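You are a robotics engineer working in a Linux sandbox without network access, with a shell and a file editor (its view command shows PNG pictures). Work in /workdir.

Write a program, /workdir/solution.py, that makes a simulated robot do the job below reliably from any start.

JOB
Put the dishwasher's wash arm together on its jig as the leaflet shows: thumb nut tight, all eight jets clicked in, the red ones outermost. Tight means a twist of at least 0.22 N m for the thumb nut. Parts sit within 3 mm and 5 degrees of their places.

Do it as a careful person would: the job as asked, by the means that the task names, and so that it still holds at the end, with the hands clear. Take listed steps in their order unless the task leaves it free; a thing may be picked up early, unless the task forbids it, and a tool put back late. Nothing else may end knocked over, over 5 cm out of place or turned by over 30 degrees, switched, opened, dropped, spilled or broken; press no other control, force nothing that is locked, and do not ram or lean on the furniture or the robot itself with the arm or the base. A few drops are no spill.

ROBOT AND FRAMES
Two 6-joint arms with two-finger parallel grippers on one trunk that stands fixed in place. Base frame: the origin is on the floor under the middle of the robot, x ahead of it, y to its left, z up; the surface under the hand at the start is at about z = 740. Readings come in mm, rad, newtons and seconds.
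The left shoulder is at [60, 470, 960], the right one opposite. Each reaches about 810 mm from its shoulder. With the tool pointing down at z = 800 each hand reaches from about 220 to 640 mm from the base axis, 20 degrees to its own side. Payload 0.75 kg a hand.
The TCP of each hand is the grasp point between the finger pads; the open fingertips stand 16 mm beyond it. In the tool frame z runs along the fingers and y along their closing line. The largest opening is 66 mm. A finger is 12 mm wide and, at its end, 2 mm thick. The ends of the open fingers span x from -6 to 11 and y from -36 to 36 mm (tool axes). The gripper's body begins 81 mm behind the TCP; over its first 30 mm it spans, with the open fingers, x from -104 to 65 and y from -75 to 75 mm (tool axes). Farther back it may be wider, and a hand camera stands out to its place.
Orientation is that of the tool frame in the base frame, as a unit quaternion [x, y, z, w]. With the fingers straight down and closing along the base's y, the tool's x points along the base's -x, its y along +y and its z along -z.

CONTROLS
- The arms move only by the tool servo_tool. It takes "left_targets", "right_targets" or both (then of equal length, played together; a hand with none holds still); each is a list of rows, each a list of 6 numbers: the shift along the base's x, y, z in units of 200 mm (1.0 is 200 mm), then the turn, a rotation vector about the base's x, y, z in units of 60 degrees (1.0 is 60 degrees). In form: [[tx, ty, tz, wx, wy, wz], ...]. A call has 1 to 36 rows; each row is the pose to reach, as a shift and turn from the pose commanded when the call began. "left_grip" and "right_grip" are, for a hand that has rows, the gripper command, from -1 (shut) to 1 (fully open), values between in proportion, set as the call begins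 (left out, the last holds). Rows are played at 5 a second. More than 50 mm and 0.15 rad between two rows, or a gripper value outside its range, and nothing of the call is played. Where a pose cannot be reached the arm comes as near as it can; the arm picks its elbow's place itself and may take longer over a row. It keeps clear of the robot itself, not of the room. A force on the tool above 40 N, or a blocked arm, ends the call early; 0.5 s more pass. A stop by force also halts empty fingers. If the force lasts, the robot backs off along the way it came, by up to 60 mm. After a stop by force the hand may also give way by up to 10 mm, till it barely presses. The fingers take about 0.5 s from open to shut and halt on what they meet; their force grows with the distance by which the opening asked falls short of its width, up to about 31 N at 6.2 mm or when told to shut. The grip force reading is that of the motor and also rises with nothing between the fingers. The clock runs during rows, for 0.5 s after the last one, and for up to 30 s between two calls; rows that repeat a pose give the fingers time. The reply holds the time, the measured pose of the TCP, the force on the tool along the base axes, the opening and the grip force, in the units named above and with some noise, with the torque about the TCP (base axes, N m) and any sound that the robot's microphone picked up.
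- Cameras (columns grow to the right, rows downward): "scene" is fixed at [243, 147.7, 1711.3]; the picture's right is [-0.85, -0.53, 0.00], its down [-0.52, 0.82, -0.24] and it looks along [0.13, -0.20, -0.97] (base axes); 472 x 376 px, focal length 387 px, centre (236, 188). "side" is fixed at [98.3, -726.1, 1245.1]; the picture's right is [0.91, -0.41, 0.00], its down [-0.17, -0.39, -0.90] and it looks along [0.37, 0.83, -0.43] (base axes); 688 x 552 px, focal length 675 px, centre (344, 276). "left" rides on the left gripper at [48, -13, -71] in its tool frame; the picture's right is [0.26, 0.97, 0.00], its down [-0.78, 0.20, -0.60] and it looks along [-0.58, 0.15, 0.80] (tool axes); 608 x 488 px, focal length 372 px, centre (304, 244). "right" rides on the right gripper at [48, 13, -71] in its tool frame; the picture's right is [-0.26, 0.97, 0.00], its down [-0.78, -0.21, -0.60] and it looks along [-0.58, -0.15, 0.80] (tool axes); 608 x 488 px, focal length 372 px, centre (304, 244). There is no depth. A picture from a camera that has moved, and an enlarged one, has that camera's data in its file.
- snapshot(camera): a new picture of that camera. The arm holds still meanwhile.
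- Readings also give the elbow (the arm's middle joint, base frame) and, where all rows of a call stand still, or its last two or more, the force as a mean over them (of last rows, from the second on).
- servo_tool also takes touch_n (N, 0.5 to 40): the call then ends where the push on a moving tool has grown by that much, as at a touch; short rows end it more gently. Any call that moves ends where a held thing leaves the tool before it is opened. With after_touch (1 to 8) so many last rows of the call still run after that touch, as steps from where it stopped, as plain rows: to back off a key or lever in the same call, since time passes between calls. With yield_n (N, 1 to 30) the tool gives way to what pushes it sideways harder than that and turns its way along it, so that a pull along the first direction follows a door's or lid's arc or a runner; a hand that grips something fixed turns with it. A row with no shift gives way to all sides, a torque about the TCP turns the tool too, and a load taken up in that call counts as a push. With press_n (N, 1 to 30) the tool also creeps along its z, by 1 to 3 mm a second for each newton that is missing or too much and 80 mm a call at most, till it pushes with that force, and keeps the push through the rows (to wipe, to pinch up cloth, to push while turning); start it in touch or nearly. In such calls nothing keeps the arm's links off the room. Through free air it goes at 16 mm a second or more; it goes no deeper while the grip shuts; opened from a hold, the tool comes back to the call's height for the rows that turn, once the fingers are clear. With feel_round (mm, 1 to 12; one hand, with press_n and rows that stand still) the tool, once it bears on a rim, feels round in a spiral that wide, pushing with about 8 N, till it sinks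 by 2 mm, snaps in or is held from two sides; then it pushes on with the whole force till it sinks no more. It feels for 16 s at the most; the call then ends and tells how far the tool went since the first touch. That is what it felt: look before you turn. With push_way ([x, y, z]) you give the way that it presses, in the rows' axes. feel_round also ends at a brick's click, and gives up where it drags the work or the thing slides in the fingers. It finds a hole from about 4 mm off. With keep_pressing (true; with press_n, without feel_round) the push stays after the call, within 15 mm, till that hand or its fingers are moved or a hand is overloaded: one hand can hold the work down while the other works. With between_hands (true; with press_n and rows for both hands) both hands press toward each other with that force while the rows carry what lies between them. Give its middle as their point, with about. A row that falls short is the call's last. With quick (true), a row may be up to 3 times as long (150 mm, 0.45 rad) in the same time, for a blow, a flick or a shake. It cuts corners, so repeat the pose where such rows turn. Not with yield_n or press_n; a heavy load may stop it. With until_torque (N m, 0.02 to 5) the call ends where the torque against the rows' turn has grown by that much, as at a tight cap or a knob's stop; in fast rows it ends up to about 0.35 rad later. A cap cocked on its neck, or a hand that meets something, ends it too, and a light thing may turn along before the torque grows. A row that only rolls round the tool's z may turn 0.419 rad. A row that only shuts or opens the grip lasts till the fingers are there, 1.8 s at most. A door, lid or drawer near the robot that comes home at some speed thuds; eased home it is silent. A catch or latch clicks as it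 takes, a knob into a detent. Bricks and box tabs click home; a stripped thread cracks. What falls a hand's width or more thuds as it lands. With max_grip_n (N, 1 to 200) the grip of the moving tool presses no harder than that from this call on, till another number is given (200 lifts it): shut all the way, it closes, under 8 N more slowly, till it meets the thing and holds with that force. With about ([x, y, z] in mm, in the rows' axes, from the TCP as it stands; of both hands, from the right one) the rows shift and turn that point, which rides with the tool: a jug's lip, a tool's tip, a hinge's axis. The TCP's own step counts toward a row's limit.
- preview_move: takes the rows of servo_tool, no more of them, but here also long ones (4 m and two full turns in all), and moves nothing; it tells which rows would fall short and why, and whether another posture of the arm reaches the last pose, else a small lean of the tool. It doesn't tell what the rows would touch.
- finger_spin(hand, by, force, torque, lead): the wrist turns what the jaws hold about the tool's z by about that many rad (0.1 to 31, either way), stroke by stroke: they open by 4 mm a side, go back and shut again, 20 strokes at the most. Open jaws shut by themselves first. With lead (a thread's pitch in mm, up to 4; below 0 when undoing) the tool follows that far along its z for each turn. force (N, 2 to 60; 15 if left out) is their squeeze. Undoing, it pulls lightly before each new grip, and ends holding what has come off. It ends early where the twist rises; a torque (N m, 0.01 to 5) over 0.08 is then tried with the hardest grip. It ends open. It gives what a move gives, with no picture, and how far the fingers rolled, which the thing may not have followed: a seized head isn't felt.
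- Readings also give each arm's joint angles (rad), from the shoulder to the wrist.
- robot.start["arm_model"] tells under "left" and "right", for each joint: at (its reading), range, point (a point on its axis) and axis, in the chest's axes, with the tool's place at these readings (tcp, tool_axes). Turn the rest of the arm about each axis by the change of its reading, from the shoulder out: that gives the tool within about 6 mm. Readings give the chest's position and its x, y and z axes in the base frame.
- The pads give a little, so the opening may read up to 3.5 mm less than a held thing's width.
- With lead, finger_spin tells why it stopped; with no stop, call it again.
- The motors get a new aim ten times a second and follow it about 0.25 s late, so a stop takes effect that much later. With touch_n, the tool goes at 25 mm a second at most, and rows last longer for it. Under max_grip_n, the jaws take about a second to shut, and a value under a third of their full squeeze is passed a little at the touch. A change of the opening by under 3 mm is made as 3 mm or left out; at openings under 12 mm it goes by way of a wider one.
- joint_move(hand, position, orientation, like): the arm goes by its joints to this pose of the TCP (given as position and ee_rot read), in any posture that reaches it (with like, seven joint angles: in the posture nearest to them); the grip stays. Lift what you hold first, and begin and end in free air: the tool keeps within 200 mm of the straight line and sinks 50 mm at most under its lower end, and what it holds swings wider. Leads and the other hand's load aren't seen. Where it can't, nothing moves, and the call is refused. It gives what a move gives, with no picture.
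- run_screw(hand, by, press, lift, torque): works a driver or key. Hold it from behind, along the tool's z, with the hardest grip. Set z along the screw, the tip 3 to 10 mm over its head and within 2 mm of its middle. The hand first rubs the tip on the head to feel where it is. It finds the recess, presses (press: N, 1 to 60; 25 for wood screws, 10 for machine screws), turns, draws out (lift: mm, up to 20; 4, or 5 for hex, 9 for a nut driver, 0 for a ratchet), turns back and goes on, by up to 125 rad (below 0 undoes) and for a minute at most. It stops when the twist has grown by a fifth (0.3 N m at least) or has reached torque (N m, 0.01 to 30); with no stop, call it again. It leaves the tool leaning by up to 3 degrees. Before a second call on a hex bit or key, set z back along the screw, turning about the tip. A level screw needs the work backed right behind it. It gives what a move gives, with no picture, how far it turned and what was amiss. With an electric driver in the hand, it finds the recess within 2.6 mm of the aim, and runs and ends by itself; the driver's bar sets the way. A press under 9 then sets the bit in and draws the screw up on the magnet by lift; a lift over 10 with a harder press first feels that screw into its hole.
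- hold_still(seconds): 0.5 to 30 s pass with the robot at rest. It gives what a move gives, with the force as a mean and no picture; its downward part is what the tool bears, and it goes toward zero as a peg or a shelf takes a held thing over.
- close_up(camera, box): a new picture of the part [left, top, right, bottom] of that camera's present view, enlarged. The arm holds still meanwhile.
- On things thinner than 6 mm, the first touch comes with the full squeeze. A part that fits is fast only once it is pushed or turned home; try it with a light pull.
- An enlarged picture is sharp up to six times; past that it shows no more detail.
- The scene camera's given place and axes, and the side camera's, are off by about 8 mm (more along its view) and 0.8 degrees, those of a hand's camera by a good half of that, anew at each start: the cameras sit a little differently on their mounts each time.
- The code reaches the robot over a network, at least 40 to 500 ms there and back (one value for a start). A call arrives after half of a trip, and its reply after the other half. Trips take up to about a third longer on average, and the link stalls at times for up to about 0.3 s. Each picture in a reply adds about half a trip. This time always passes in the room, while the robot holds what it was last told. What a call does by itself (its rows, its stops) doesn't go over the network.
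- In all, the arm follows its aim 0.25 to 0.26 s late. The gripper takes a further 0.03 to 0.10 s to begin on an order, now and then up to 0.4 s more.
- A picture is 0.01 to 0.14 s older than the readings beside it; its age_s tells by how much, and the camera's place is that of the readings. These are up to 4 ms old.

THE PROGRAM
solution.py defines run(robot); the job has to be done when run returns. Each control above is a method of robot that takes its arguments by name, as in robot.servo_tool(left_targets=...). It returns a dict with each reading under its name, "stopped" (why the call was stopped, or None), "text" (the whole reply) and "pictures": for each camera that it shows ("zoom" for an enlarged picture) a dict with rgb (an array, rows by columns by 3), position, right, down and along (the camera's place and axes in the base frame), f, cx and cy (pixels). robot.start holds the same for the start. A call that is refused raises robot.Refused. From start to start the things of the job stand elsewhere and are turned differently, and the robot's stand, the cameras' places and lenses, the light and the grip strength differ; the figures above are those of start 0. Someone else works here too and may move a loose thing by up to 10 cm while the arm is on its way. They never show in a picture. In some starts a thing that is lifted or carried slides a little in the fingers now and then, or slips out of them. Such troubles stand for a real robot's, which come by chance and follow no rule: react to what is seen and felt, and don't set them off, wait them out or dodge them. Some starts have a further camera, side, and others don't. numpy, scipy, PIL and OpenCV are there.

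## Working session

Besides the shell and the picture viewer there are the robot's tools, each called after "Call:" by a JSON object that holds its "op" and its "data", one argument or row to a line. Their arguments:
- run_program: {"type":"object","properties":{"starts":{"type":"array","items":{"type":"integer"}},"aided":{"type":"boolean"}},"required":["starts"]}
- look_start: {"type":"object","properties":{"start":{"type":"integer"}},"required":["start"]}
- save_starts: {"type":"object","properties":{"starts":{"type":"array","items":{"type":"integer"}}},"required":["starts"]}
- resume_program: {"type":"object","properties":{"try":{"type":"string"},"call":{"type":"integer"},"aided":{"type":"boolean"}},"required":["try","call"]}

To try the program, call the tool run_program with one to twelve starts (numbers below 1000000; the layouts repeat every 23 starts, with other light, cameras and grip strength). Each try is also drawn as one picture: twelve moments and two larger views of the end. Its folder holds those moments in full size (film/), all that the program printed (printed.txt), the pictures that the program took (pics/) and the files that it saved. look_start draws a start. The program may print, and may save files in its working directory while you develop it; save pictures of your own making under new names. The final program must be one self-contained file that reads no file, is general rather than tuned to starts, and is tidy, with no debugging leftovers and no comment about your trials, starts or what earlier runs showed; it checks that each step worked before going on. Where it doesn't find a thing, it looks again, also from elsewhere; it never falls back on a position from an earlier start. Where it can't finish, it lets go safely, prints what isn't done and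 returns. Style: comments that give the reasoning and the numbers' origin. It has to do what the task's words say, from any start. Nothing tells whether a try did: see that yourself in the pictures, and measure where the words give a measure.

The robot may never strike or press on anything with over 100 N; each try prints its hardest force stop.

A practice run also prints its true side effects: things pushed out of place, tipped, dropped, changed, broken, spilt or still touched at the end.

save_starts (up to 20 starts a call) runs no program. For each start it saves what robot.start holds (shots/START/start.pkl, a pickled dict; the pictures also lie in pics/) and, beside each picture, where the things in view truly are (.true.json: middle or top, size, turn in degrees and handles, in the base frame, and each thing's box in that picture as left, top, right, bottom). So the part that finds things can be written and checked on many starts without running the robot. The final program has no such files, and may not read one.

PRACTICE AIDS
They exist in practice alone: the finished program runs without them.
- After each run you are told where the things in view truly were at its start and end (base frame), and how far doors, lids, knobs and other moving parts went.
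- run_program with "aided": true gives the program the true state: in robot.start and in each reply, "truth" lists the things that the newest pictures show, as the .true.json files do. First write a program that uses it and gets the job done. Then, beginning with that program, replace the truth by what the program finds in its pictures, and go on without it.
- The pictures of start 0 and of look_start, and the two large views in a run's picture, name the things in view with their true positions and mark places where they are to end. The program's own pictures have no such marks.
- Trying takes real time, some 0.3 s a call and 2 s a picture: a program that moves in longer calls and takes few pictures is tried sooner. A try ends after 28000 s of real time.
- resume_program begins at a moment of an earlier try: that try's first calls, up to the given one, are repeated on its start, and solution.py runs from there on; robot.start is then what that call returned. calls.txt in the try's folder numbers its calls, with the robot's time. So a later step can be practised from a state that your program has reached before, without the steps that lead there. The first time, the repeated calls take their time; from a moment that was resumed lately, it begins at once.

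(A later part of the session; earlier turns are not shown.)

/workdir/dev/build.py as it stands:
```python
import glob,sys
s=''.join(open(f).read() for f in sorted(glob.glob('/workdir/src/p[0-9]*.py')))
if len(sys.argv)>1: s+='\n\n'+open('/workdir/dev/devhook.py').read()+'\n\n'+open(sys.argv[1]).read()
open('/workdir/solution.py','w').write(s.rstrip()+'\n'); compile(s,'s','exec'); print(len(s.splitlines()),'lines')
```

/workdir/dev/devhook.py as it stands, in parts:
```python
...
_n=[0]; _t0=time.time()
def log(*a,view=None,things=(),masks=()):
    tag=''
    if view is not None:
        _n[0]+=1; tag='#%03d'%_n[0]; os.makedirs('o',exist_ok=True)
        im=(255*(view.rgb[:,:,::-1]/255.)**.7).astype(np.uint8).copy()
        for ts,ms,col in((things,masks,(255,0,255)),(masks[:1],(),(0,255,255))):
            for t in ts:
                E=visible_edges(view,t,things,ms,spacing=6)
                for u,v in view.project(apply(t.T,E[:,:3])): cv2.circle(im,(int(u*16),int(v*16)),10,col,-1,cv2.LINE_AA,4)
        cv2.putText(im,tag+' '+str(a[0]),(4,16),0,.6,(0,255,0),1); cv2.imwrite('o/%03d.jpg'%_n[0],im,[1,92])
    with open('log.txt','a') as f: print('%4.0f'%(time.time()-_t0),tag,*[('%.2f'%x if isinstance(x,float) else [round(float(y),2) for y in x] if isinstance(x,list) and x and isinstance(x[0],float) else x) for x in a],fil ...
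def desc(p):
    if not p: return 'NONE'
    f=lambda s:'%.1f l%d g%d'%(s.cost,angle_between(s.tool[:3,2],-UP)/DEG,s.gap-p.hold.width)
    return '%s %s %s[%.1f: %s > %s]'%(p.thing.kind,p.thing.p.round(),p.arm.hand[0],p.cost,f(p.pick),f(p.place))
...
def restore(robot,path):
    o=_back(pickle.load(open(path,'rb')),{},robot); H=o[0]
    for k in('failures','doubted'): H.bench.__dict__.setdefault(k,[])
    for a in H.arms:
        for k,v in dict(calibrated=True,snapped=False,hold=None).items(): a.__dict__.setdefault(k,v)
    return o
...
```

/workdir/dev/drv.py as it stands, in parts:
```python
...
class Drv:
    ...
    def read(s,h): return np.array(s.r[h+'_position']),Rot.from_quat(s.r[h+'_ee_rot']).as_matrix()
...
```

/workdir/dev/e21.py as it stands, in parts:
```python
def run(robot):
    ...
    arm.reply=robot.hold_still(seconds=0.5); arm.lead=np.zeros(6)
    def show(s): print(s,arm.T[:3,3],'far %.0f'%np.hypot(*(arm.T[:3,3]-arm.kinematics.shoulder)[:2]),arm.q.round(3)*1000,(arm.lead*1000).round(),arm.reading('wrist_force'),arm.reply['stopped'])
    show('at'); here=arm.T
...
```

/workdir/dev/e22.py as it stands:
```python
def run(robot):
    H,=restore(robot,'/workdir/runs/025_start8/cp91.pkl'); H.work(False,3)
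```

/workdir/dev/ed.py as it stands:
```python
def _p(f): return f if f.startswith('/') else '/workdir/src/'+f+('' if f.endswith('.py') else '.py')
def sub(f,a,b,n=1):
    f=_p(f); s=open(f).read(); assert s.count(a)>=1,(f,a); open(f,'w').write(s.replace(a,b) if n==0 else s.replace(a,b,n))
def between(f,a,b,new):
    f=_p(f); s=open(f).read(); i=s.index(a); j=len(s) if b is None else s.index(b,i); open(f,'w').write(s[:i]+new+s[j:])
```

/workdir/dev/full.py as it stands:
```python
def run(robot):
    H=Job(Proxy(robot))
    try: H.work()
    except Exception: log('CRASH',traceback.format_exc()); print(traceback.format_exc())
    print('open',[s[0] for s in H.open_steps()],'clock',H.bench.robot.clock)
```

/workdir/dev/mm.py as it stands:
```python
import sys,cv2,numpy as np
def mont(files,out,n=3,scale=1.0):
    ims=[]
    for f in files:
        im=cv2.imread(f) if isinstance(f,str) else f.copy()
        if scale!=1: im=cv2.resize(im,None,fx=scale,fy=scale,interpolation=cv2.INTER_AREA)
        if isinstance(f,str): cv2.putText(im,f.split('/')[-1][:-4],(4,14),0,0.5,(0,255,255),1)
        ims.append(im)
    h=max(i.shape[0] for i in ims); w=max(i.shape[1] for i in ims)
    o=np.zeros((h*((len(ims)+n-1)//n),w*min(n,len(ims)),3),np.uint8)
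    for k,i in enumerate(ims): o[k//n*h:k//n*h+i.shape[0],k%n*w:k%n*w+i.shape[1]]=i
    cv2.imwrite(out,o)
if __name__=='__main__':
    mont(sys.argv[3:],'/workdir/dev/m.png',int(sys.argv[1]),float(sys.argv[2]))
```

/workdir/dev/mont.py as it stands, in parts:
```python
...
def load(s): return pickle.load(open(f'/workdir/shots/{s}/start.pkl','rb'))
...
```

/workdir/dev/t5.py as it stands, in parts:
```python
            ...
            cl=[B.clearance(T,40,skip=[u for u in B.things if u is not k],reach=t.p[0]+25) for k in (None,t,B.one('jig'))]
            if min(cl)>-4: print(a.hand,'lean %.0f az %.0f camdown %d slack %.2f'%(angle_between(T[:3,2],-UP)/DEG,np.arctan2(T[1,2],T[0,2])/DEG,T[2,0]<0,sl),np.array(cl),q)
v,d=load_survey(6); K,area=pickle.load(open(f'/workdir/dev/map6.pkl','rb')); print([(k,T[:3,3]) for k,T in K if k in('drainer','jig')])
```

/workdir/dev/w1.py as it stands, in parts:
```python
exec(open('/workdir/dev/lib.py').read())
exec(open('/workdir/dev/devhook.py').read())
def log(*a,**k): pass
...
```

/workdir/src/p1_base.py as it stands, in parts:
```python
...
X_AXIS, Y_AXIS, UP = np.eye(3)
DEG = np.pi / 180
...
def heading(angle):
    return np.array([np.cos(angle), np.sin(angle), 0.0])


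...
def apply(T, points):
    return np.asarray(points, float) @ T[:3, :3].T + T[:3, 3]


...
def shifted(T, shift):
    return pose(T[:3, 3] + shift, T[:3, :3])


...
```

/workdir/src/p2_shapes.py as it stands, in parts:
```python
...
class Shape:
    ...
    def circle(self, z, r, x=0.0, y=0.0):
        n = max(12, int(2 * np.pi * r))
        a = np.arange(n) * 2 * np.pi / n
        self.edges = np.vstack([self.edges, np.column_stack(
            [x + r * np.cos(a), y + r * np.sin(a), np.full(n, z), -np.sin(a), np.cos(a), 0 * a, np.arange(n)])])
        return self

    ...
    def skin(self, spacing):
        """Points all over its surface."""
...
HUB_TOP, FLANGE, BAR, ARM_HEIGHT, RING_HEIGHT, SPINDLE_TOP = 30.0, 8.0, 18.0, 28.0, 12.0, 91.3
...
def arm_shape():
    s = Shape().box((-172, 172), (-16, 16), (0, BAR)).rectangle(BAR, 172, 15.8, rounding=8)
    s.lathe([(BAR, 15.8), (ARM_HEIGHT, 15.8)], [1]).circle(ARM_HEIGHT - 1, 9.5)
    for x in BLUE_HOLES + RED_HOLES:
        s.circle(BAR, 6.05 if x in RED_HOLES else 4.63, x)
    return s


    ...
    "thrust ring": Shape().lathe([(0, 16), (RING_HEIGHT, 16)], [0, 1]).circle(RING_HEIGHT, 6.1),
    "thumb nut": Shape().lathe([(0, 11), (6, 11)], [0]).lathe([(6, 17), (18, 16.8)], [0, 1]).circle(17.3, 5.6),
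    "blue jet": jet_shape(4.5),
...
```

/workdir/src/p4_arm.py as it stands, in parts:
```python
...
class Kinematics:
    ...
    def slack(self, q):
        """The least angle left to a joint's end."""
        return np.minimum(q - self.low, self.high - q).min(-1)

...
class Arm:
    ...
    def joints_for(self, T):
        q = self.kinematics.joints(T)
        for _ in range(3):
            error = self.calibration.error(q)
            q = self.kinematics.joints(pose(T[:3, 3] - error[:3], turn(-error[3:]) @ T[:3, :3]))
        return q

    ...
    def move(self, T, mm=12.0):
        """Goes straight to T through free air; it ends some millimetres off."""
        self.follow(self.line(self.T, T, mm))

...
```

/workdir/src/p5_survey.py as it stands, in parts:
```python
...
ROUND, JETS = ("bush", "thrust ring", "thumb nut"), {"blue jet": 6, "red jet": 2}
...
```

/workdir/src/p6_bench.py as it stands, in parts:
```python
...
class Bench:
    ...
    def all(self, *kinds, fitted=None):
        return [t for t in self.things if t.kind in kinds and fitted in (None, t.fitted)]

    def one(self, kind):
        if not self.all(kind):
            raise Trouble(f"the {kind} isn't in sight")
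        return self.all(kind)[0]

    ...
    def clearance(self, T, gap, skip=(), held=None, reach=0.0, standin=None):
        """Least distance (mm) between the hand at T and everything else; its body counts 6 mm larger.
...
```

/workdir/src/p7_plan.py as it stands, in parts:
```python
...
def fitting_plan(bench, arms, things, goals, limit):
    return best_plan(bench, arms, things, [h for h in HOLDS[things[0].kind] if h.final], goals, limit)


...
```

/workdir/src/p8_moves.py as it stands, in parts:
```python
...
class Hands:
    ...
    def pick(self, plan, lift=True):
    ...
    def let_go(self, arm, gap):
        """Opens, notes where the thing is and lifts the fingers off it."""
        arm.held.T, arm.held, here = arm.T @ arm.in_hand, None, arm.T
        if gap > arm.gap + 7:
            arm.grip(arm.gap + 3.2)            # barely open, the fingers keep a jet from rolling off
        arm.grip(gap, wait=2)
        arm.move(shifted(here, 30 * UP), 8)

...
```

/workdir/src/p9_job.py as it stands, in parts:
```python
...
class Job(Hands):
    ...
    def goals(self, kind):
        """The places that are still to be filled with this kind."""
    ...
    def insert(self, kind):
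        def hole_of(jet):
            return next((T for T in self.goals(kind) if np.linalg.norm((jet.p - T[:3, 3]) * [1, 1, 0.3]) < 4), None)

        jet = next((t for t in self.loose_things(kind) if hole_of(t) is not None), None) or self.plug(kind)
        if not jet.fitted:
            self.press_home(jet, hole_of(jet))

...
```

```bash
cd /workdir; dev/L 029_start8 | grep -v '^ *[0-9]* r \|lower' | head -60
```

```text
 92 plan wash arm [637. -24. 741.] r[7.0: 4.1 l40 g14 > 1.6 l40 g14]
 101 #001 look right unsure 0.012 score 0.94 [-0.03 -0.3 -0.53 -0.12 0.27 0.]
 101 locate wash arm 0.97 440 []
 103 #002 look right unsure 0.011 score 0.93 [-0.03 0.03 0.11 -0. 0.08 0.]
 103 close 0.96 497
 113 reach 15 [-0.55 0.05 0.44 0.06 0.02 -0.09]
 115 gripped 30.20 33.20
 120 way out [-5.66 -5.66 0.] 3.01 24.90 19.90
 131 #003 held wash arm [0.95] [-0.7 0.19 0.57 0.23 -0.68 0.6]
 135 CHECKPOINT wash arm over call 119 clock 165.00
 135 #004 look right unsure 0.008 score 0.29 [0.26 0.11 0.23 0.01 -0. 0.01]
 136 #005 held wash arm [0.95] [0.1 0.06 -0.07 -0.11 0.18 0.01]
 136 line up [-4.49 -2.8 -17.29 -0.22 0.15 -0.05]
 138 #006 look right unsure 0.008 score 0.36 [-0.1 0.03 -0.18 -0.01 -0. -0.]
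 138 #007 held wash arm [0.94] [-0.08 -0.05 0.13 0.07 -0.06 0.01]
 138 line up [1.41 0.71 -11.51 0.2 0.02 -0.14]
 142 #008 look right unsure 0.008 score 0.73 [-1.42 0.1 -0. -0.06 0.02 -0.22]
 142 #009 held wash arm [0.91] [-0.02 -0.03 -0.02 0.09 -0.05 0.02]
 142 line up [2.8 -0.91 -18.67 -0.54 0.77 0.5]
 153 press off [-0.24 0.35 19.14] tilt 0.7 F [-1.6 -1.2 -0.5] M [-0.05 0.09 -0.02] lead [-3. 25. -7. -10. -20. 8.]
 155 press off [0.21 0.45 16.15] tilt 0.9 F [-0.4 -0.9 -1.4] M [-0.07 0.06 -0.02] lead [-3. 31. -11. -6. -16. 4.]
 156 press off [0.86 0.63 9.57] tilt 1.0 F [-0.3 0.7 -0.8] M [-0.1 0.08 -0.06] lead [-2. 33. -11. -4. -13. -1.]
 158 press off [0.16 -0.41 3.09] tilt 0.6 F [-0.8 -0.6 0.] M [0. 0.08 -0.03] lead [-1. 31. -12. -5. -14. -3.]
 159 press off [0.57 -0.42 2.92] tilt 0.7 F [-2.4 -0.9 1.] M [-0.07 0.06 -0.06] lead [-1. 34. -13. -3. -15. -8.]
 161 press off [0.71 -0.28 2.79] tilt 0.7 F [-2.5 -3. 2.8] M [-0.07 0.01 -0.18] lead [-1. 37. -13. -3. -16. -5.]
 162 press off [0.72 -0.27 2.2] tilt 0.8 F [-1.7 -0.7 2.9] M [-0.06 0.06 -0.18] lead [-1. 39. -13. -2. -16. -7.]
 164 press off [0.57 -0.13 0.97] tilt 0.8 F [-2.8 -2.8 3.8] M [-0.09 0.08 -0.09] lead [-1. 40. -14. 3. -17. -12.]
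 166 press off [0.58 -0.07 0.03] tilt 1.0 F [0.6 1.3 9.1] M [-0.02 0.11 -0.19] lead [-0. 54. -9. 11. -7. -22.]
 167 eased off [0.57 0.02 -0.06] tilt 1.0 F [-0.8 -2.5 5.7] M [0.06 0. -0.25] lead [1. 37. -16. 3. -12. -18.]
 172 #010 in place wash arm 0.96 [0.57 0.23 0.32] 0.29
 172 CHECKPOINT DONE put the wash arm on call 146 clock 189.90
 175 CHECKPOINT DONE make room call 146 clock 189.90
 176 plan thrust ring [533. -217. 741.] r[2.3: 0.7 l20 g14 > 1.2 l20 g14]
 185 #011 look right unsure 0.010 score 0.88 [0.18 -0.58 0.11 -0.1 -0.01 0.04]
 185 locate thrust ring 1.00 86 []
 188 #012 look right unsure 0.009 score 0.87 [0.04 -0.08 0.17 -0.02 0.01 -0.]
 188 close 0.97 166
 192 reach 5 [-0.77 0.25 0.68 0.05 -0.16 0.1]
 194 gripped 30.80 32.60
 197 #013 held thrust ring [0.93] [1.35 -0.15 0.71 1.33 -0.31 0.44]
 219 CHECKPOINT thrust ring over call 165 clock 233.50
 220 #014 look right unsure 0.008 score 0.86 [0.13 0.34 -0.17 -0.14 0.1 -0.12]
 220 #015 held thrust ring [0.9] [-0.21 -0.18 0.67 0.6 0.74 0.06]
 220 line up [-6.01 -2.43 -9.72 1.1 0.33 0.]
 223 #016 look right unsure 0.005 score 0.81 [0.28 -0.13 0.06 -0.05 -0.03 0.05]
 223 #017 held thrust ring [0.88] [-0.02 -0.17 0.05 0.72 -0.01 0.22]
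 223 line up [2.83 0.92 6.47 -0.21 -0.98 -0.]
 235 press off [-0.29 0.6 22.] tilt 0.2 F [0.3 1. 1.4] M [-0.06 0.04 -0.04] lead [-14. -32. 25. 18. -24. 10.]
 236 press off [0.78 0.31 16.2] tilt 0.3 F [0.3 0.4 1.8] M [-0.02 0.07 -0.02] lead [-13. -33. 27. 22. -22. 4.]
 237 press off [-0. 0.04 8.61] tilt 0.0 F [1.2 0.9 1.9] M [-0.1 -0.02 0.02] lead [-13. -34. 30. 19. -28. 5.]
 238 press off [0.15 0.42 4.09] tilt 0.1 F [0.8 1. 0.7] M [-0.06 0.02 0.] lead [-13. -35. 33. 17. -28. 6.]
 239 press off [0.22 0.5 1.4] tilt 0.2 F [1.2 1.4 0.6] M [-0.09 0.05 -0.02] lead [-12. -36. 32. 16. -25. 8.]
 240 press off [-0.06 -0.18 -1.] tilt 0.1 F [-0.4 -0.1 2.9] M [-0.01 0.08 0.] lead [-12. -34. 28. 15. -23. 9.]
 242 press off [0.35 0.15 -1.13] tilt 0.2 F [-1.5 -0.6 3.7] M [-0.01 0.07 0.01] lead [-11. -32. 30. 13. -24. 11.]
 243 press off [0.13 -0.08 -1.27] tilt 0.4 F [-2.1 -1.8 7.9] M [0.22 -0.13 -0.05] lead [-11. -13. 25. 19. -10. 10.]
 245 eased off [-0.04 -0.26 -1.19] tilt 0.5 F [-1.7 -1. 4.1] M [0.14 -0.07 0.01] lead [-11. -27. 23. 17. -13. 8.]
 250 #018 in place thrust ring 0.99 [-0.24 -0.19 -1.77] 1.04
 250 CHECKPOINT DONE put the thrust ring on call 192 clock 257.30
```

```bash
cd /workdir; cat dev/lib.py; cat > dev/w3.py <<'EOF'
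exec(open('/workdir/dev/lib.py').read())
exec(open('/workdir/dev/devhook.py').read().replace("def log(","def log_("))
class R:
    class Refused(Exception): pass
H,=restore(R(),'/workdir/runs/025_start8/cp91.pkl')
b=H.bench; bar=b.one('wash arm'); plan=fitting_plan(b,H.arms,[bar],H.goals('wash arm'),16); print(desc(plan))
arm=plan.arm; here=plan.pick.tool; held=apply(plan.hold.in_hand,bar.shape.skin(4))
for a in (210,225,240,255,270,285):
  for L in (16,40,60,85,110):
    s=L*heading(a*DEG); q=arm.joints_for(shifted(here,s))
    print(a,L,'slack %.2f'%arm.kinematics.slack(q),'far %.0f'%np.hypot(*(here[:3,3]+s-arm.kinematics.shoulder)[:2]),np.array([b.clearance(shifted(here,s+z*UP),30,[bar],held,here[0,3]+40) for z in(3,14,55)]))
EOF
python dev/w3.py
```

```text
import glob, sys, pickle, json, time
sys.path.insert(0,'/workdir/dev')
for _f in sorted(glob.glob('/workdir/src/p[1-9]*.py')): exec(compile(open(_f).read(),_f,'exec'))
from mm import mont
np.set_printoptions(precision=2,suppress=True,linewidth=200)
def overlay(view,things,masks=(),up=1,gamma=.75,col=(255,0,255),im=None):
    if im is None: im=cv2.resize((255*(view.rgb[:,:,::-1]/255.)**gamma).astype(np.uint8),None,fx=up,fy=up,interpolation=cv2.INTER_CUBIC).copy()
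    for t in things:
        E=visible_edges(view,t,things,masks,spacing=5/up)
        for u,v in (view.project(apply(t.T,E[:,:3]))+.5)*up-.5: cv2.circle(im,(int(u*16),int(v*16)),12,col,-1,cv2.LINE_AA,4)
    return im
def readpose(r,h): return pose(r[h+'_position'],Rotation.from_quat(r[h+'_ee_rot']).as_matrix())
wash arm [637. -24. 741.] r[7.0: 4.1 l40 g14 > 1.6 l40 g14]
210 16 slack 0.13 far 708 [-6.73  0.43 31.  ]
210 40 slack 0.23 far 684 [-6.13 -4.17 26.18]
210 60 slack 0.30 far 664 [-5.31 -2.69 11.76]
210 85 slack 0.25 far 640 [-3.27 -3.52  3.6 ]
210 110 slack 0.21 far 615 [-11.05 -11.42  -7.9 ]
225 16 slack 0.13 far 708 [-3.8   2.26 33.49]
225 40 slack 0.23 far 684 [-9.33 -5.56 34.81]
225 60 slack 0.28 far 664 [-2.65  0.82 20.89]
225 85 slack 0.22 far 640 [-3.   -2.72 10.64]
225 110 slack 0.17 far 615 [-8.41 -8.71  2.25]
240 16 slack 0.13 far 709 [-3.36  3.54 35.58]
240 40 slack 0.23 far 687 [-1.75 -1.75 43.02]
240 60 slack 0.27 far 669 [-4.38  3.41 33.21]
240 85 slack 0.20 far 646 [-4.24 -0.5  22.25]
240 110 slack 0.14 far 623 [-3.   -2.87 13.62]
255 16 slack 0.12 far 711 [-5.35  3.41 37.94]
255 40 slack 0.21 far 692 [ 2.14  5.8  44.41]
255 60 slack 0.27 far 677 [ 3.31  9.26 44.41]
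255 85 slack 0.21 far 658 [ 6.98 10.78 39.1 ]
255 110 slack 0.15 far 640 [ 5.72  9.86 35.26]
270 16 slack 0.10 far 714 [-6.09  3.41 39.33]
270 40 slack 0.18 far 700 [-1.93  3.79 44.41]
270 60 slack 0.23 far 689 [-0.22  7.35 44.41]
270 85 slack 0.24 far 675 [ 9.   13.4  44.41]
270 110 slack 0.18 far 662 [ 9.   22.11 54.43]
285 16 slack 0.09 far 718 [-1.94  3.41 39.65]
285 40 slack 0.14 far 709 [-3.86  3.41 44.41]
285 60 slack 0.18 far 703 [-2.84  3.41 44.41]
285 85 slack 0.21 far 695 [ 7.47 10.85 44.41]
285 110 slack 0.24 far 689 [ 9.   27.77 38.84]
```

```bash
cd /workdir; cat > /tmp/ed1.py <<'EOF'
import sys; sys.path.insert(0,'/workdir/dev')
from ed import *
between('p8_moves','    def lift(self, arm):','    def let_go(self, arm, gap):','''    def draw_out(self, arm, farthest=np.inf):
        """Shifts the held thing level to where nothing is over it, and no farther than that from the shoulder."""
        here, thing = arm.T, arm.held
        held, small = apply(arm.in_hand, thing.shape.skin(4)), self.bench.all(*JETS, *ROUND, fitted=False)

        def strain(shift):
            return (max(np.hypot(*(here[:3, 3] + shift - arm.kinematics.shoulder)[:2]) - farthest, 0) / 15) ** 2

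        def room(shift, skip=()):
            way = [*np.linspace(3 * UP, shift + 3 * UP, int(np.linalg.norm(shift) / 15) + 3)[1:]]
            return min(self.bench.clearance(shifted(here, s), arm.gap, [thing, *skip], held, here[0, 3] + 40)
                       for s in way + [shift + z * UP for z in (14, 26, 40, 55)])

        def cost(shift):
            # Small loose parts may be brushed aside if need be; nothing else may.
            return 0.03 * np.linalg.norm(shift) + strain(shift) - min(room(shift), 3) - 2 * min(room(shift, small), 0)

        out = np.zeros(3)
        if room(out) < 0 or strain(out) > 1:
            shifts = [length * heading(a * np.pi / 12) for length in (8, 16, 26, 40, 60, 85, 110) for a in range(24)]
            out = min([out] + [s for s in shifts if strain(s) <= strain(out)
                               and arm.kinematics.slack(arm.joints_for(shifted(here, s))) > 0.03], key=cost)
            log('way out', out, room(out), strain(0 * out), strain(out))
            arm.move(shifted(here, out + 4 * UP), 6)

    def lift(self, arm):
        self.draw_out(arm)
        arm.move(shifted(arm.T, 30 * UP), 8)
        if arm.held.kind == "wash arm":
            # From some 690 mm off the shoulder on, that motor stalls under this load.
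            self.draw_out(arm, 650)

''')
EOF
python /tmp/ed1.py; sed -i 's/H.work(False,3)/H.work(False,1)/' dev/e22.py; python dev/build.py dev/e22.py
```

```text
2141 lines
```

Call:
{"op": "resume_program", "data": {
  "try": "025_start8",
  "call": 91
}}

```text
start 8: the program ran to its end; ended at 201 s after 55 calls; force stops 0; side effects: none; picture: runs/030_start8/film.png
truly, at the start (base frame, mm): bearing bush middle [364.0, -162.0, 758.0], turned -150.0 degrees; wash arm middle [630.0, -36.0, 755.0], turned 93.0 degrees; thrust ring middle [524.0, -227.0, 747.0], turned 138.0 degrees; thumb nut middle [344.0, -231.0, 750.0], turned 77.0 degrees; blue jet middle [339.0, -52.0, 750.0], turned -54.0 degrees; blue jet middle [449.0, -60.0, 750.0], turned -85.0 degrees; blue jet middle [313.0, 260.0, 754.0], turned 129.0 degrees; red jet middle [569.0, -160.0, 750.0], turned 90.0 degrees; blue jet middle [429.0, -197.0, 750.0], turned 47.0 degrees; blue jet middle [403.0, -27.0, 750.0], turned -158.0 degrees; blue jet middle [464.0, 179.0, 750.0], turned -75.0 degrees; red jet middle [541.0, 222.0, 750.0], turned 37.0 degrees; jet drainer middle [395.0, 110.0, 749.0], turned -90.0 degrees; scrap tray middle [435.0, 350.0, 756.0], turned -90.0 degrees
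truly, at the end (base frame, mm): bearing bush middle [520.0, -9.0, 788.0], turned 152.0 degrees; wash arm middle [520.0, -9.0, 794.0], turned 90.0 degrees; thrust ring middle [524.0, -227.0, 747.0], turned 138.0 degrees; thumb nut middle [344.0, -231.0, 750.0], turned 77.0 degrees; blue jet middle [339.0, -52.0, 750.0], turned -54.0 degrees; blue jet middle [449.0, -60.0, 750.0], turned -85.0 degrees; blue jet middle [313.0, 260.0, 754.0], turned 129.0 degrees; red jet middle [569.0, -160.0, 750.0], turned 90.0 degrees; blue jet middle [429.0, -197.0, 750.0], turned 47.0 degrees; blue jet middle [403.0, -27.0, 750.0], turned -158.0 degrees; blue jet middle [464.0, 179.0, 750.0], turned -75.0 degrees; red jet middle [541.0, 222.0, 750.0], turned 37.0 degrees
```

```bash
cd /workdir; dev/L 030_start8 | grep -v '^ *[0-9]* r \|lower\|press' | head -30
```

```text
 1 plan wash arm [637. -24. 741.] r[7.0: 4.1 l40 g14 > 1.6 l40 g14]
 10 #001 look right unsure 0.012 score 0.95 [-0.08 -0.32 -0.56 -0.1 0.28 0.]
 10 locate wash arm 0.98 437 []
 12 #002 look right unsure 0.011 score 0.93 [0.02 0.03 0.1 -0.02 0.07 -0.01]
 12 close 0.96 495
 20 reach 11 [-0.04 -0.15 -0.84 0.1 -0.05 0.05]
 22 gripped 30.20 32.80
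 30 way out [-0. -110. 0.] 3.92 21.45 0.27
 44 #003 held wash arm [0.94] [-1.56 0.31 1.16 -0.36 -1.08 0.49]
 48 CHECKPOINT wash arm over call 116 clock 168.00
 49 #004 look right unsure 0.007 score 0.38 [0.49 0.15 0.28 -0. -0. 0.01]
 49 #005 held wash arm [0.96] [0.02 -0.01 -0. 0.03 0.07 0.02]
 49 line up [-2.78 -2.9 -23.31 -0.57 0.83 0.21]
 51 #006 look right unsure 0.008 score 0.54 [-0.96 -0.03 -0.7 0.01 0.01 -0.01]
 51 #007 held wash arm [0.93] [-0.04 -0.02 0.06 0.04 -0.03 0.01]
 51 line up [0.02 1.77 -14.42 0.31 0.02 0.31]
 56 #008 look right unsure 0.007 score 0.79 [-0.6 -0.04 0.78 -0.11 -0.06 -0.16]
 56 #009 held wash arm [0.93] [0.04 0.02 -0.09 -0.01 0.06 0.03]
 56 line up [1.28 1.59 -7.68 0.24 -0.2 0.26]
 77 eased off [0.19 0.78 0.16] tilt 0.9 F [-2.2 -2.6 3.9] M [0.02 0.16 -0.04] lead [1. 26. 5. -6. -16. 3.]
 83 #010 in place wash arm 0.97 [0.49 0.38 0.43] 0.67
 83 CHECKPOINT DONE put the wash arm on call 142 clock 191.70
```

```bash
cd /workdir; python - <<'EOF'
import sys; sys.path.insert(0,'/workdir/dev')
from ed import *
sub('p2_shapes','.circle(ARM_HEIGHT - 1, 9.5)','')
sub('p2_shapes','.circle(17.3, 5.6)','')
EOF
python dev/build.py dev/full.py
```

```text
2144 lines
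```

Call:
{"op": "run_program", "data": {
  "starts": [23,24,25,26,27,28,29,30,31,32,33,34]
}}

```text
start 23: the program ran to its end; ended at 1432 s after 921 calls; force stops 0; side effects: none; picture: runs/031_start23/film.png
truly, at the start (base frame, mm): bearing bush middle [457.0, -252.0, 758.0], turned -45.0 degrees; wash arm middle [554.0, -67.0, 755.0], turned -92.0 degrees; thrust ring middle [356.0, -177.0, 747.0], turned 94.0 degrees; thumb nut middle [362.0, -240.0, 750.0], turned -140.0 degrees; blue jet middle [426.0, 111.0, 750.0], turned 167.0 degrees; blue jet middle [387.0, -91.0, 750.0], turned 94.0 degrees; blue jet middle [460.0, -135.0, 756.0], turned -19.0 degrees; red jet middle [467.0, 152.0, 750.0], turned 12.0 degrees; blue jet middle [251.0, 144.0, 748.0], turned -174.0 degrees; blue jet middle [360.0, 181.0, 750.0], turned 163.0 degrees; blue jet middle [328.0, -112.0, 750.0], turned -147.0 degrees; red jet middle [335.0, -64.0, 750.0], turned 75.0 degrees; jet drainer middle [345.0, 60.0, 749.0], turned -90.0 degrees; scrap tray middle [385.0, 300.0, 756.0], turned -90.0 degrees; knurled nut middle [475.0, 445.0, 890.0], turned -90.0 degrees; spray guard middle [475.0, 445.0, 872.0], turned -90.0 degrees
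truly, at the end (base frame, mm): bearing bush middle [470.0, -60.0, 788.0], turned -121.0 degrees; wash arm middle [470.0, -60.0, 793.0], turned -90.0 degrees; thrust ring middle [470.0, -60.0, 813.0], turned -27.0 degrees; thumb nut middle [470.0, -60.0, 828.0], turned 113.0 degrees; blue jet middle [470.0, 22.0, 802.0], turned 77.0 degrees; blue jet middle [470.0, -106.0, 802.0], turned -79.0 degrees; blue jet middle [469.0, -178.0, 802.0], turned -79.0 degrees; red jet middle [471.0, 94.0, 802.0], turned 80.0 degrees; blue jet middle [470.0, -14.0, 802.0], turned -162.0 degrees; blue jet middle [470.0, 58.0, 802.0], turned 101.0 degrees; blue jet middle [469.0, -142.0, 802.0], turned -102.0 degrees; red jet middle [469.0, -214.0, 802.0], turned -77.0 degrees
open [] clock 1432.3

start 24: the program ran to its end; ended at 1278 s after 801 calls; force stops 0; side effects: none; picture: runs/031_start24/film.png
truly, at the start (base frame, mm): bearing bush middle [292.0, 89.0, 758.0], turned 17.0 degrees; wash arm middle [584.0, 283.0, 755.0], turned -92.0 degrees; thrust ring middle [357.0, 127.0, 747.0], turned 19.0 degrees; thumb nut middle [298.0, -61.0, 750.0], turned -36.0 degrees; blue jet middle [369.0, -21.0, 750.0], turned 97.0 degrees; blue jet middle [376.0, 66.0, 750.0], turned 141.0 degrees; blue jet middle [482.0, 61.0, 756.0], turned 131.0 degrees; red jet middle [430.0, 319.0, 750.0], turned -33.0 degrees; blue jet middle [530.0, 326.0, 750.0], turned -157.0 degrees; blue jet middle [497.0, 405.0, 749.0], turned -92.0 degrees; blue jet middle [625.0, 42.0, 750.0], turned 25.0 degrees; red jet middle [441.0, -25.0, 750.0], turned 44.0 degrees; knurled nut middle [475.0, 645.0, 890.0], turned -90.0 degrees; spray guard middle [475.0, 645.0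, 872.0], turned -90.0 degrees; black disc middle [475.0, 645.0, 868.0], turned -90.0 degrees; scrap tray middle [385.0, 500.0, 756.0], turned -90.0 degrees
truly, at the end (base frame, mm): bearing bush middle [470.0, 140.0, 788.0], turned 91.0 degrees; wash arm middle [469.0, 140.0, 793.0], turned -90.0 degrees; thrust ring middle [470.0, 140.0, 813.0], turned 50.0 degrees; thumb nut middle [470.0, 140.0, 828.0], turned -9.0 degrees; blue jet middle [469.0, 58.0, 802.0], turned -106.0 degrees; blue jet middle [469.0, 22.0, 802.0], turned 167.0 degrees; blue jet middle [469.0, 258.0, 802.0], turned 79.0 degrees; red jet middle [469.0, 294.0, 802.0], turned 125.0 degrees; blue jet middle [469.0, 186.0, 802.0], turned 101.0 degrees; blue jet middle [469.0, 94.0, 802.0], turned -57.0 degrees; blue jet middle [469.0, 222.0, 802.0], turned 57.0 degrees; red jet middle [469.0, -14.0, 802.0], turned -152.0 degrees; jet drainer middle [345.0, 260.0, 749.0], turned -90.0 degrees
open [] clock 1277.7

start 25: the program ran to its end; ended at 3275 s after 1713 calls; force stops 0; side effects: arm jet6 on the floor; picture: runs/031_start25/film.png
truly, at the start (base frame, mm): bearing bush middle [292.0, 270.0, 758.0], turned 41.0 degrees; wash arm middle [577.0, 77.0, 755.0], turned 104.0 degrees; thrust ring middle [320.0, -193.0, 747.0], turned -54.0 degrees; thumb nut middle [336.0, -48.0, 750.0], turned -167.0 degrees; blue jet middle [430.0, 175.0, 750.0], turned -174.0 degrees; blue jet middle [474.0, 68.0, 756.0], turned -85.0 degrees; blue jet middle [401.0, -16.0, 750.0], turned 115.0 degrees; red jet middle [478.0, 197.0, 750.0], turned -65.0 degrees; blue jet middle [430.0, 61.0, 751.0], turned 174.0 degrees; blue jet middle [284.0, -55.0, 750.0],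 turned 36.0 degrees; blue jet middle [522.0, -121.0, 750.0], turned 4.0 degrees; red jet middle [450.0, 256.0, 748.0], turned -137.0 degrees; jet drainer middle [345.0, 110.0, 749.0], turned -90.0 degrees; scrap tray middle [385.0, 350.0, 756.0], turned -90.0 degrees; knurled nut middle [475.0, 495.0, 890.0], turned -90.0 degrees; spray guard middle [475.0, 495.0, 872.0], turned -90.0 degrees
truly, at the end (base frame, mm): bearing bush middle [470.0, -10.0, 788.0], turned -168.0 degrees; wash arm middle [470.0, -9.0, 793.0], turned 90.0 degrees; thrust ring middle [470.0, -10.0, 813.0], turned -171.0 degrees; thumb nut middle [470.0, -10.0, 828.0], turned 130.0 degrees; blue jet middle [470.0, -55.0, 802.0], turned -103.0 degrees; blue jet middle [470.0, -127.0, 802.0], turned -79.0 degrees; blue jet middle [470.0, 73.0, 802.0], turned -158.0 degrees; red jet middle [478.0, 197.0, 750.0], turned -65.0 degrees; blue jet middle [470.0, 109.0, 802.0], turned 100.0 degrees; blue jet middle [470.0, -91.0, 802.0], turned -79.0 degrees; blue jet middle [472.0, -556.0, 9.0], turned 37.0 degrees; red jet middle [450.0, 256.0, 748.0], turned -137.0 degrees; jet drainer middle [345.0, 110.0, 749.0], turned -90.0 degrees
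open ['click in a blue jet', 'click in a red jet', 'click in a red jet'] clock 3275.3

start 26: the program ran to its end; ended at 1243 s after 849 calls; force stops 0; side effects: none; picture: runs/031_start26/film.png
truly, at the start (base frame, mm): bearing bush middle [372.0, -122.0, 758.0], turned -64.0 degrees; wash arm middle [625.0, 74.0, 755.0], turned -99.0 degrees; thrust ring middle [346.0, -9.0, 747.0], turned 160.0 degrees; thumb nut middle [428.0, 56.0, 750.0], turned 65.0 degrees; blue jet middle [328.0, 297.0, 750.0], turned 21.0 degrees; blue jet middle [533.0, 331.0, 750.0], turned -129.0 degrees; blue jet middle [318.0, -101.0, 750.0], turned -103.0 degrees; red jet middle [464.0, 118.0, 750.0], turned 165.0 degrees; blue jet middle [423.0, -32.0, 750.0], turned 174.0 degrees; blue jet middle [361.0, 70.0, 750.0], turned 88.0 degrees; blue jet middle [501.0, 242.0, 750.0], turned 87.0 degrees; red jet middle [330.0, 349.0, 749.0], turned 56.0 degrees; jet drainer middle [395.0, 210.0, 749.0], turned -90.0 degrees; scrap tray middle [435.0, 450.0, 756.0], turned -90.0 degrees
truly, at the end (base frame, mm): bearing bush middle [520.0, 90.0, 788.0], turned -63.0 degrees; wash arm middle [520.0, 91.0, 793.0], turned -90.0 degrees; thrust ring middle [520.0, 90.0, 813.0], turned -126.0 degrees; thumb nut middle [520.0, 90.0, 828.0], turned 75.0 degrees; blue jet middle [519.0, 137.0, 802.0], turned 101.0 degrees; blue jet middle [520.0, 9.0, 802.0], turned 163.0 degrees; blue jet middle [519.0, 173.0, 802.0], turned 108.0 degrees; red jet middle [520.0, -63.0, 802.0], turned -92.0 degrees; blue jet middle [520.0, 45.0, 802.0], turned 166.0 degrees; blue jet middle [520.0, -27.0, 802.0], turned -104.0 degrees; blue jet middle [519.0, 209.0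, 802.0], turned 94.0 degrees; red jet middle [519.0, 245.0, 802.0], turned 94.0 degrees
open [] clock 1242.8

start 27: the program ran to its end; ended at 1279 s after 825 calls; force stops 0; side effects: none; picture: runs/031_start27/film.png
truly, at the start (base frame, mm): bearing bush middle [395.0, 184.0, 758.0], turned -131.0 degrees; wash arm middle [514.0, 50.0, 755.0], turned -93.0 degrees; thrust ring middle [340.0, -176.0, 747.0], turned -31.0 degrees; thumb nut middle [445.0, -290.0, 750.0], turned -117.0 degrees; blue jet middle [336.0, -122.0, 750.0], turned 11.0 degrees; blue jet middle [342.0, -70.0, 750.0], turned 91.0 degrees; blue jet middle [346.0, 14.0, 750.0], turned -15.0 degrees; red jet middle [505.0, -165.0, 750.0], turned 154.0 degrees; blue jet middle [389.0, -71.0, 756.0], turned 46.0 degrees; blue jet middle [294.0, -158.0, 750.0], turned -86.0 degrees; blue jet middle [451.0, 104.0, 750.0], turned 159.0 degrees; red jet middle [350.0, 78.0, 750.0], turned -83.0 degrees; jet drainer middle [295.0, 60.0, 749.0], turned -90.0 degrees; scrap tray middle [335.0, 300.0, 756.0], turned -90.0 degrees; knurled nut middle [425.0, 445.0, 890.0], turned -90.0 degrees; spray guard middle [425.0, 445.0, 872.0], turned -90.0 degrees
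truly, at the end (base frame, mm): bearing bush middle [420.0, -60.0, 788.0], turned -102.0 degrees; wash arm middle [420.0, -59.0, 793.0], turned -90.0 degrees; thrust ring middle [420.0, -60.0, 813.0], turned -136.0 degrees; thumb nut middle [420.0, -60.0, 828.0], turned -150.0 degrees; blue jet middle [420.0, -105.0, 802.0], turned -77.0 degrees; blue jet middle [420.0, -13.0, 802.0], turned 167.0 degrees; blue jet middle [420.0, -177.0, 802.0], turned 71.0 degrees; red jet middle [420.0, -213.0, 802.0], turned -63.0 degrees; blue jet middle [419.0, 23.0, 802.0], turned -154.0 degrees; blue jet middle [420.0, -141.0, 802.0], turned -78.0 degrees; blue jet middle [419.0, 59.0, 802.0], turned 78.0 degrees; red jet middle [419.0, 95.0, 802.0], turned 31.0 degrees; jet drainer middle [294.0, 60.0, 749.0], turned -91.0 degrees; scrap tray middle [335.0, 300.0, 756.0], turned -90.0 degrees
open [] clock 1279.1

start 28: the program ran to its end; ended at 1299 s after 853 calls; force stops 0; side effects: none; picture: runs/031_start28/film.png
truly, at the start (base frame, mm): bearing bush middle [534.0, -47.0, 758.0], turned 52.0 degrees; wash arm middle [595.0, 244.0, 755.0], turned -91.0 degrees; thrust ring middle [406.0, 9.0, 747.0], turned -154.0 degrees; thumb nut middle [375.0, -59.0, 750.0], turned -131.0 degrees; blue jet middle [402.0, 130.0, 750.0], turned 96.0 degrees; blue jet middle [467.0, 239.0, 750.0], turned -105.0 degrees; blue jet middle [332.0, 71.0, 750.0], turned 169.0 degrees; red jet middle [698.0, 128.0, 750.0], turned 52.0 degrees; blue jet middle [643.0, 330.0, 750.0], turned -68.0 degrees; blue jet middle [500.0, 306.0, 750.0], turned 76.0 degrees; blue jet middle [356.0, 141.0, 750.0], turned -178.0 degrees; red jet middle [513.0, 62.0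, 756.0], turned -64.0 degrees; jet drainer middle [395.0, 260.0, 749.0], turned -90.0 degrees
truly, at the end (base frame, mm): bearing bush middle [520.0, 140.0, 788.0], turned 39.0 degrees; wash arm middle [520.0, 140.0, 793.0], turned -90.0 degrees; thrust ring middle [520.0, 140.0, 813.0], turned -138.0 degrees; thumb nut middle [520.0, 140.0, 828.0], turned -105.0 degrees; blue jet middle [520.0, 22.0, 802.0], turned -94.0 degrees; blue jet middle [520.0, 58.0, 802.0], turned -169.0 degrees; blue jet middle [520.0, 94.0, 802.0], turned -169.0 degrees; red jet middle [520.0, -14.0, 802.0], turned -153.0 degrees; blue jet middle [519.0, 258.0, 802.0], turned -146.0 degrees; blue jet middle [519.0, 222.0, 802.0], turned 94.0 degrees; blue jet middle [519.0, 186.0, 802.0], turned 108.0 degrees; red jet middle [519.0, 294.0, 802.0], turned 92.0 degrees
open [] clock 1298.5

start 29: the program ran to its end; ended at 3529 s after 2066 calls; force stops 0; side effects: arm jet5 on the floor; picture: runs/031_start29/film.png
truly, at the start (base frame, mm): bearing bush middle [396.0, 49.0, 758.0], turned 75.0 degrees; wash arm middle [624.0, 126.0, 755.0], turned -93.0 degrees; thrust ring middle [480.0, -146.0, 747.0], turned -51.0 degrees; thumb nut middle [516.0, -82.0, 750.0], turned 173.0 degrees; blue jet middle [482.0, 217.0, 750.0], turned -109.0 degrees; blue jet middle [307.0, 209.0, 748.0], turned 64.0 degrees; blue jet middle [424.0, -121.0, 750.0], turned -37.0 degrees; red jet middle [540.0, 130.0, 756.0], turned 71.0 degrees; blue jet middle [700.0, 185.0, 748.0], turned 138.0 degrees; blue jet middle [424.0, -21.0, 750.0], turned 112.0 degrees; blue jet middle [465.0, 247.0, 750.0], turned -63.0 degrees; red jet middle [368.0, -50.0, 750.0],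 turned 78.0 degrees; jet drainer middle [394.0, 177.0, 749.0], turned -90.0 degrees
truly, at the end (base frame, mm): bearing bush middle [520.0, 90.0, 788.0], turned 91.0 degrees; wash arm middle [520.0, 90.0, 793.0], turned -90.0 degrees; thrust ring middle [520.0, 90.0, 813.0], turned -92.0 degrees; thumb nut middle [520.0, 90.0, 828.0], turned 160.0 degrees; blue jet middle [520.0, 172.0, 802.0], turned -150.0 degrees; blue jet middle [520.0, 8.0, 802.0], turned 140.0 degrees; blue jet middle [520.0, -28.0, 802.0], turned -98.0 degrees; red jet middle [493.0, 307.0, 750.0], turned -30.0 degrees; blue jet middle [520.0, 44.0, 802.0], turned -116.0 degrees; blue jet middle [134.0, 210.0, 9.0], turned 28.0 degrees; blue jet middle [520.0, 208.0, 802.0], turned 40.0 degrees; red jet middle [368.0, -50.0, 750.0], turned 78.0 degrees
open ['click in a blue jet', 'click in a red jet', 'click in a red jet'] clock 3528.8

start 30: the program ran to its end; ended at 3018 s after 1688 calls; force stops 0; side effects: none; picture: runs/031_start30/film.png
truly, at the start (base frame, mm): bearing bush middle [410.0, 51.0, 758.0], turned -32.0 degrees; wash arm middle [634.0, 233.0, 755.0], turned 99.0 degrees; thrust ring middle [349.0, 64.0, 747.0], turned -32.0 degrees; thumb nut middle [344.0, 0.0, 750.0], turned 63.0 degrees; blue jet middle [488.0, 86.0, 756.0], turned 130.0 degrees; blue jet middle [467.0, 6.0, 750.0], turned -146.0 degrees; blue jet middle [324.0, -146.0, 750.0], turned -64.0 degrees; red jet middle [510.0, 225.0, 750.0], turned 61.0 degrees; blue jet middle [454.0, 135.0, 750.0], turned 9.0 degrees; blue jet middle [519.0, -76.0, 750.0], turned -138.0 degrees; blue jet middle [552.0, 110.0, 756.0], turned 33.0 degrees; red jet middle [318.0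, 250.0, 750.0], turned -69.0 degrees; jet drainer middle [395.0, 210.0, 749.0], turned -90.0 degrees
truly, at the end (base frame, mm): bearing bush middle [520.0, 90.0, 788.0], turned -17.0 degrees; wash arm middle [520.0, 90.0, 793.0], turned 90.0 degrees; thrust ring middle [520.0, 90.0, 813.0], turned 32.0 degrees; thumb nut middle [520.0, 90.0, 828.0], turned 150.0 degrees; blue jet middle [520.0, 208.0, 802.0], turned 67.0 degrees; blue jet middle [520.0, 136.0, 802.0], turned 71.0 degrees; blue jet middle [520.0, 8.0, 802.0], turned -110.0 degrees; red jet middle [491.0, 308.0, 750.0], turned 150.0 degrees; blue jet middle [520.0, 172.0, 802.0], turned -152.0 degrees; blue jet middle [520.0, -28.0, 802.0], turned -93.0 degrees; blue jet middle [552.0, 110.0, 756.0], turned 33.0 degrees; red jet middle [318.0, 250.0, 750.0], turned -69.0 degrees
open ['click in a blue jet', 'click in a red jet', 'click in a red jet'] clock 3017.6

start 31: the program ran to its end; ended at 1509 s after 1017 calls; force stops 0; side effects: none; picture: runs/031_start31/film.png
truly, at the start (base frame, mm): bearing bush middle [364.0, -162.0, 758.0], turned -150.0 degrees; wash arm middle [630.0, -36.0, 755.0], turned 93.0 degrees; thrust ring middle [524.0, -227.0, 747.0], turned 138.0 degrees; thumb nut middle [344.0, -231.0, 750.0], turned 77.0 degrees; blue jet middle [339.0, -53.0, 750.0], turned -54.0 degrees; blue jet middle [449.0, -61.0, 750.0], turned -85.0 degrees; blue jet middle [313.0, 260.0, 754.0], turned 129.0 degrees; red jet middle [569.0, -161.0, 750.0], turned 90.0 degrees; blue jet middle [429.0, -198.0, 750.0], turned 47.0 degrees; blue jet middle [403.0, -27.0, 750.0], turned -158.0 degrees; blue jet middle [464.0, 179.0, 750.0], turned -75.0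 degrees; red jet middle [541.0, 222.0, 750.0], turned 37.0 degrees; jet drainer middle [395.0, 110.0, 749.0], turned -90.0 degrees; scrap tray middle [435.0, 350.0, 756.0], turned -90.0 degrees; spray guard middle [525.0, 495.0, 872.0], turned -90.0 degrees
truly, at the end (base frame, mm): bearing bush middle [520.0, -10.0, 788.0], turned 149.0 degrees; wash arm middle [520.0, -11.0, 793.0], turned 90.0 degrees; thrust ring middle [520.0, -10.0, 813.0], turned 136.0 degrees; thumb nut middle [520.0, -10.0, 828.0], turned -2.0 degrees; blue jet middle [519.0, -129.0, 802.0], turned -101.0 degrees; blue jet middle [520.0, 71.0, 802.0], turned -137.0 degrees; blue jet middle [520.0, 35.0, 802.0], turned 57.0 degrees; red jet middle [519.0, -165.0, 802.0], turned 167.0 degrees; blue jet middle [519.0, -93.0, 802.0], turned 171.0 degrees; blue jet middle [520.0, -57.0, 802.0], turned -115.0 degrees; blue jet middle [520.0, 107.0, 802.0], turned -168.0 degrees; red jet middle [521.0, 143.0, 802.0], turned 113.0 degrees
open [] clock 1509.0

start 32: the program ran to its end; ended at 1635 s after 1058 calls; force stops 0; side effects: none; picture: runs/031_start32/film.png
truly, at the start (base frame, mm): bearing bush middle [497.0, 156.0, 758.0], turned 47.0 degrees; wash arm middle [580.0, 15.0, 755.0], turned 93.0 degrees; thrust ring middle [303.0, -141.0, 747.0], turned -34.0 degrees; thumb nut middle [380.0, -114.0, 750.0], turned 160.0 degrees; blue jet middle [413.0, 18.0, 750.0], turned 171.0 degrees; blue jet middle [498.0, 230.0, 750.0], turned -48.0 degrees; blue jet middle [291.0, -56.0, 750.0], turned 79.0 degrees; red jet middle [288.0, 135.0, 750.0], turned -19.0 degrees; blue jet middle [362.0, 259.0, 748.0], turned 131.0 degrees; blue jet middle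 [420.0, -210.0, 750.0], turned 163.0 degrees; blue jet middle [300.0, 228.0, 750.0], turned 162.0 degrees; red jet middle [500.0, 11.0, 756.0], turned 92.0 degrees; jet drainer middle [345.0, 110.0, 749.0], turned -90.0 degrees; scrap tray middle [385.0, 350.0, 756.0], turned -90.0 degrees; knurled nut middle [475.0, 495.0, 890.0], turned -90.0 degrees; spray guard middle [475.0, 495.0, 872.0], turned -90.0 degrees
truly, at the end (base frame, mm): bearing bush middle [470.0, -10.0, 788.0], turned 75.0 degrees; wash arm middle [470.0, -10.0, 793.0], turned 90.0 degrees; thrust ring middle [470.0, -10.0, 813.0], turned -155.0 degrees; thumb nut middle [470.0, -10.0, 828.0], turned 117.0 degrees; blue jet middle [470.0, -56.0, 802.0], turned -169.0 degrees; blue jet middle [470.0, 108.0, 802.0], turned 78.0 degrees; blue jet middle [470.0, -92.0, 802.0], turned -78.0 degrees; red jet middle [470.0, 144.0, 802.0], turned 77.0 degrees; blue jet middle [470.0, 72.0, 802.0], turned 143.0 degrees; blue jet middle [470.0, -128.0, 802.0], turned -101.0 degrees; blue jet middle [470.0, 36.0, 802.0], turned 77.0 degrees; red jet middle [470.0, -164.0, 802.0], turned -101.0 degrees; jet drainer middle [345.0, 110.0, 749.0], turned -90.0 degrees
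open [] clock 1634.6

start 33: the program ran to its end; ended at 1388 s after 909 calls; force stops 0; side effects: none; picture: runs/031_start33/film.png
truly, at the start (base frame, mm): bearing bush middle [388.0, -161.0, 758.0], turned 34.0 degrees; wash arm middle [589.0, -6.0, 755.0], turned -75.0 degrees; thrust ring middle [319.0, -76.0, 747.0], turned -136.0 degrees; thumb nut middle [305.0, 8.0, 750.0], turned 175.0 degrees; blue jet middle [456.0, 292.0, 750.0], turned 32.0 degrees; blue jet middle [386.0, 312.0, 748.0], turned -91.0 degrees; blue jet middle [575.0, 207.0, 750.0], turned -152.0 degrees; red jet middle [369.0, -13.0, 750.0], turned 82.0 degrees; blue jet middle [277.0, 170.0, 750.0], turned 25.0 degrees; blue jet middle [395.0, -78.0, 750.0], turned -110.0 degrees; blue jet middle [313.0, -187.0, 750.0], turned -102.0 degrees; red jet middle [452.0, 176.0, 750.0], turned -160.0 degrees; jet drainer middle [345.0, 160.0, 749.0], turned -90.0 degrees; scrap tray middle [385.0, 400.0, 756.0], turned -90.0 degrees
truly, at the end (base frame, mm): bearing bush middle [470.0, 40.0, 788.0], turned -37.0 degrees; wash arm middle [470.0, 41.0, 793.0], turned -90.0 degrees; thrust ring middle [470.0, 40.0, 813.0], turned -120.0 degrees; thumb nut middle [470.0, 40.0, 828.0], turned -135.0 degrees; blue jet middle [470.0, 159.0, 802.0], turned 77.0 degrees; blue jet middle [470.0, -5.0, 802.0], turned -154.0 degrees; blue jet middle [470.0, 87.0, 802.0], turned 99.0 degrees; red jet middle [469.0, -113.0, 802.0], turned -87.0 degrees; blue jet middle [470.0, 123.0, 802.0], turned 145.0 degrees; blue jet middle [469.0, -41.0, 802.0], turned -101.0 degrees; blue jet middle [469.0, -77.0, 802.0], turned -89.0 degrees; red jet middle [470.0, 195.0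, 802.0], turned 77.0 degrees; jet drainer middle [345.0, 160.0, 749.0], turned -90.0 degrees
open [] clock 1387.5

start 34: the program ran to its end; ended at 1449 s after 919 calls; force stops 0; side effects: none; picture: runs/031_start34/film.png
truly, at the start (base frame, mm): bearing bush middle [340.0, -284.0, 758.0], turned 113.0 degrees; wash arm middle [606.0, -61.0, 755.0], turned -87.0 degrees; thrust ring middle [374.0, -205.0, 747.0], turned 148.0 degrees; thumb nut middle [513.0, -228.0, 750.0], turned 160.0 degrees; blue jet middle [461.0, 111.0, 750.0], turned 132.0 degrees; blue jet middle [329.0, -68.0, 750.0], turned 165.0 degrees; blue jet middle [302.0, 209.0, 749.0], turned 128.0 degrees; red jet middle [336.0, -116.0, 750.0], turned 101.0 degrees; blue jet middle [471.0, -19.0, 756.0], turned -116.0 degrees; blue jet middle [422.0, 19.0, 750.0], turned 131.0 degrees; blue jet middle [486.0, 94.0, 750.0], turned -95.0 degrees; red jet middle [532.0, 21.0, 750.0], turned 151.0 degrees; jet drainer middle [345.0, 60.0, 749.0], turned -90.0 degrees; scrap tray middle [385.0, 300.0, 756.0], turned -90.0 degrees; knurled nut middle [475.0, 445.0, 890.0], turned -90.0 degrees; spray guard middle [475.0, 445.0, 872.0], turned -90.0 degrees
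truly, at the end (base frame, mm): bearing bush middle [470.0, -60.0, 788.0], turned -52.0 degrees; wash arm middle [471.0, -60.0, 793.0], turned -90.0 degrees; thrust ring middle [470.0, -60.0, 813.0], turned 42.0 degrees; thumb nut middle [470.0, -60.0, 828.0], turned -128.0 degrees; blue jet middle [471.0, 22.0, 802.0], turned -161.0 degrees; blue jet middle [471.0, -142.0, 802.0], turned -99.0 degrees; blue jet middle [471.0, -14.0, 802.0], turned -10.0 degrees; red jet middle [471.0, -214.0, 802.0], turned -86.0 degrees; blue jet middle [471.0, -178.0, 802.0], turned -58.0 degrees; blue jet middle [471.0, -106.0, 802.0], turned -102.0 degrees; blue jet middle [471.0, 58.0, 802.0], turned 101.0 degrees; red jet middle [471.0, 94.0, 802.0], turned -169.0 degrees
open [] clock 1449.2
```

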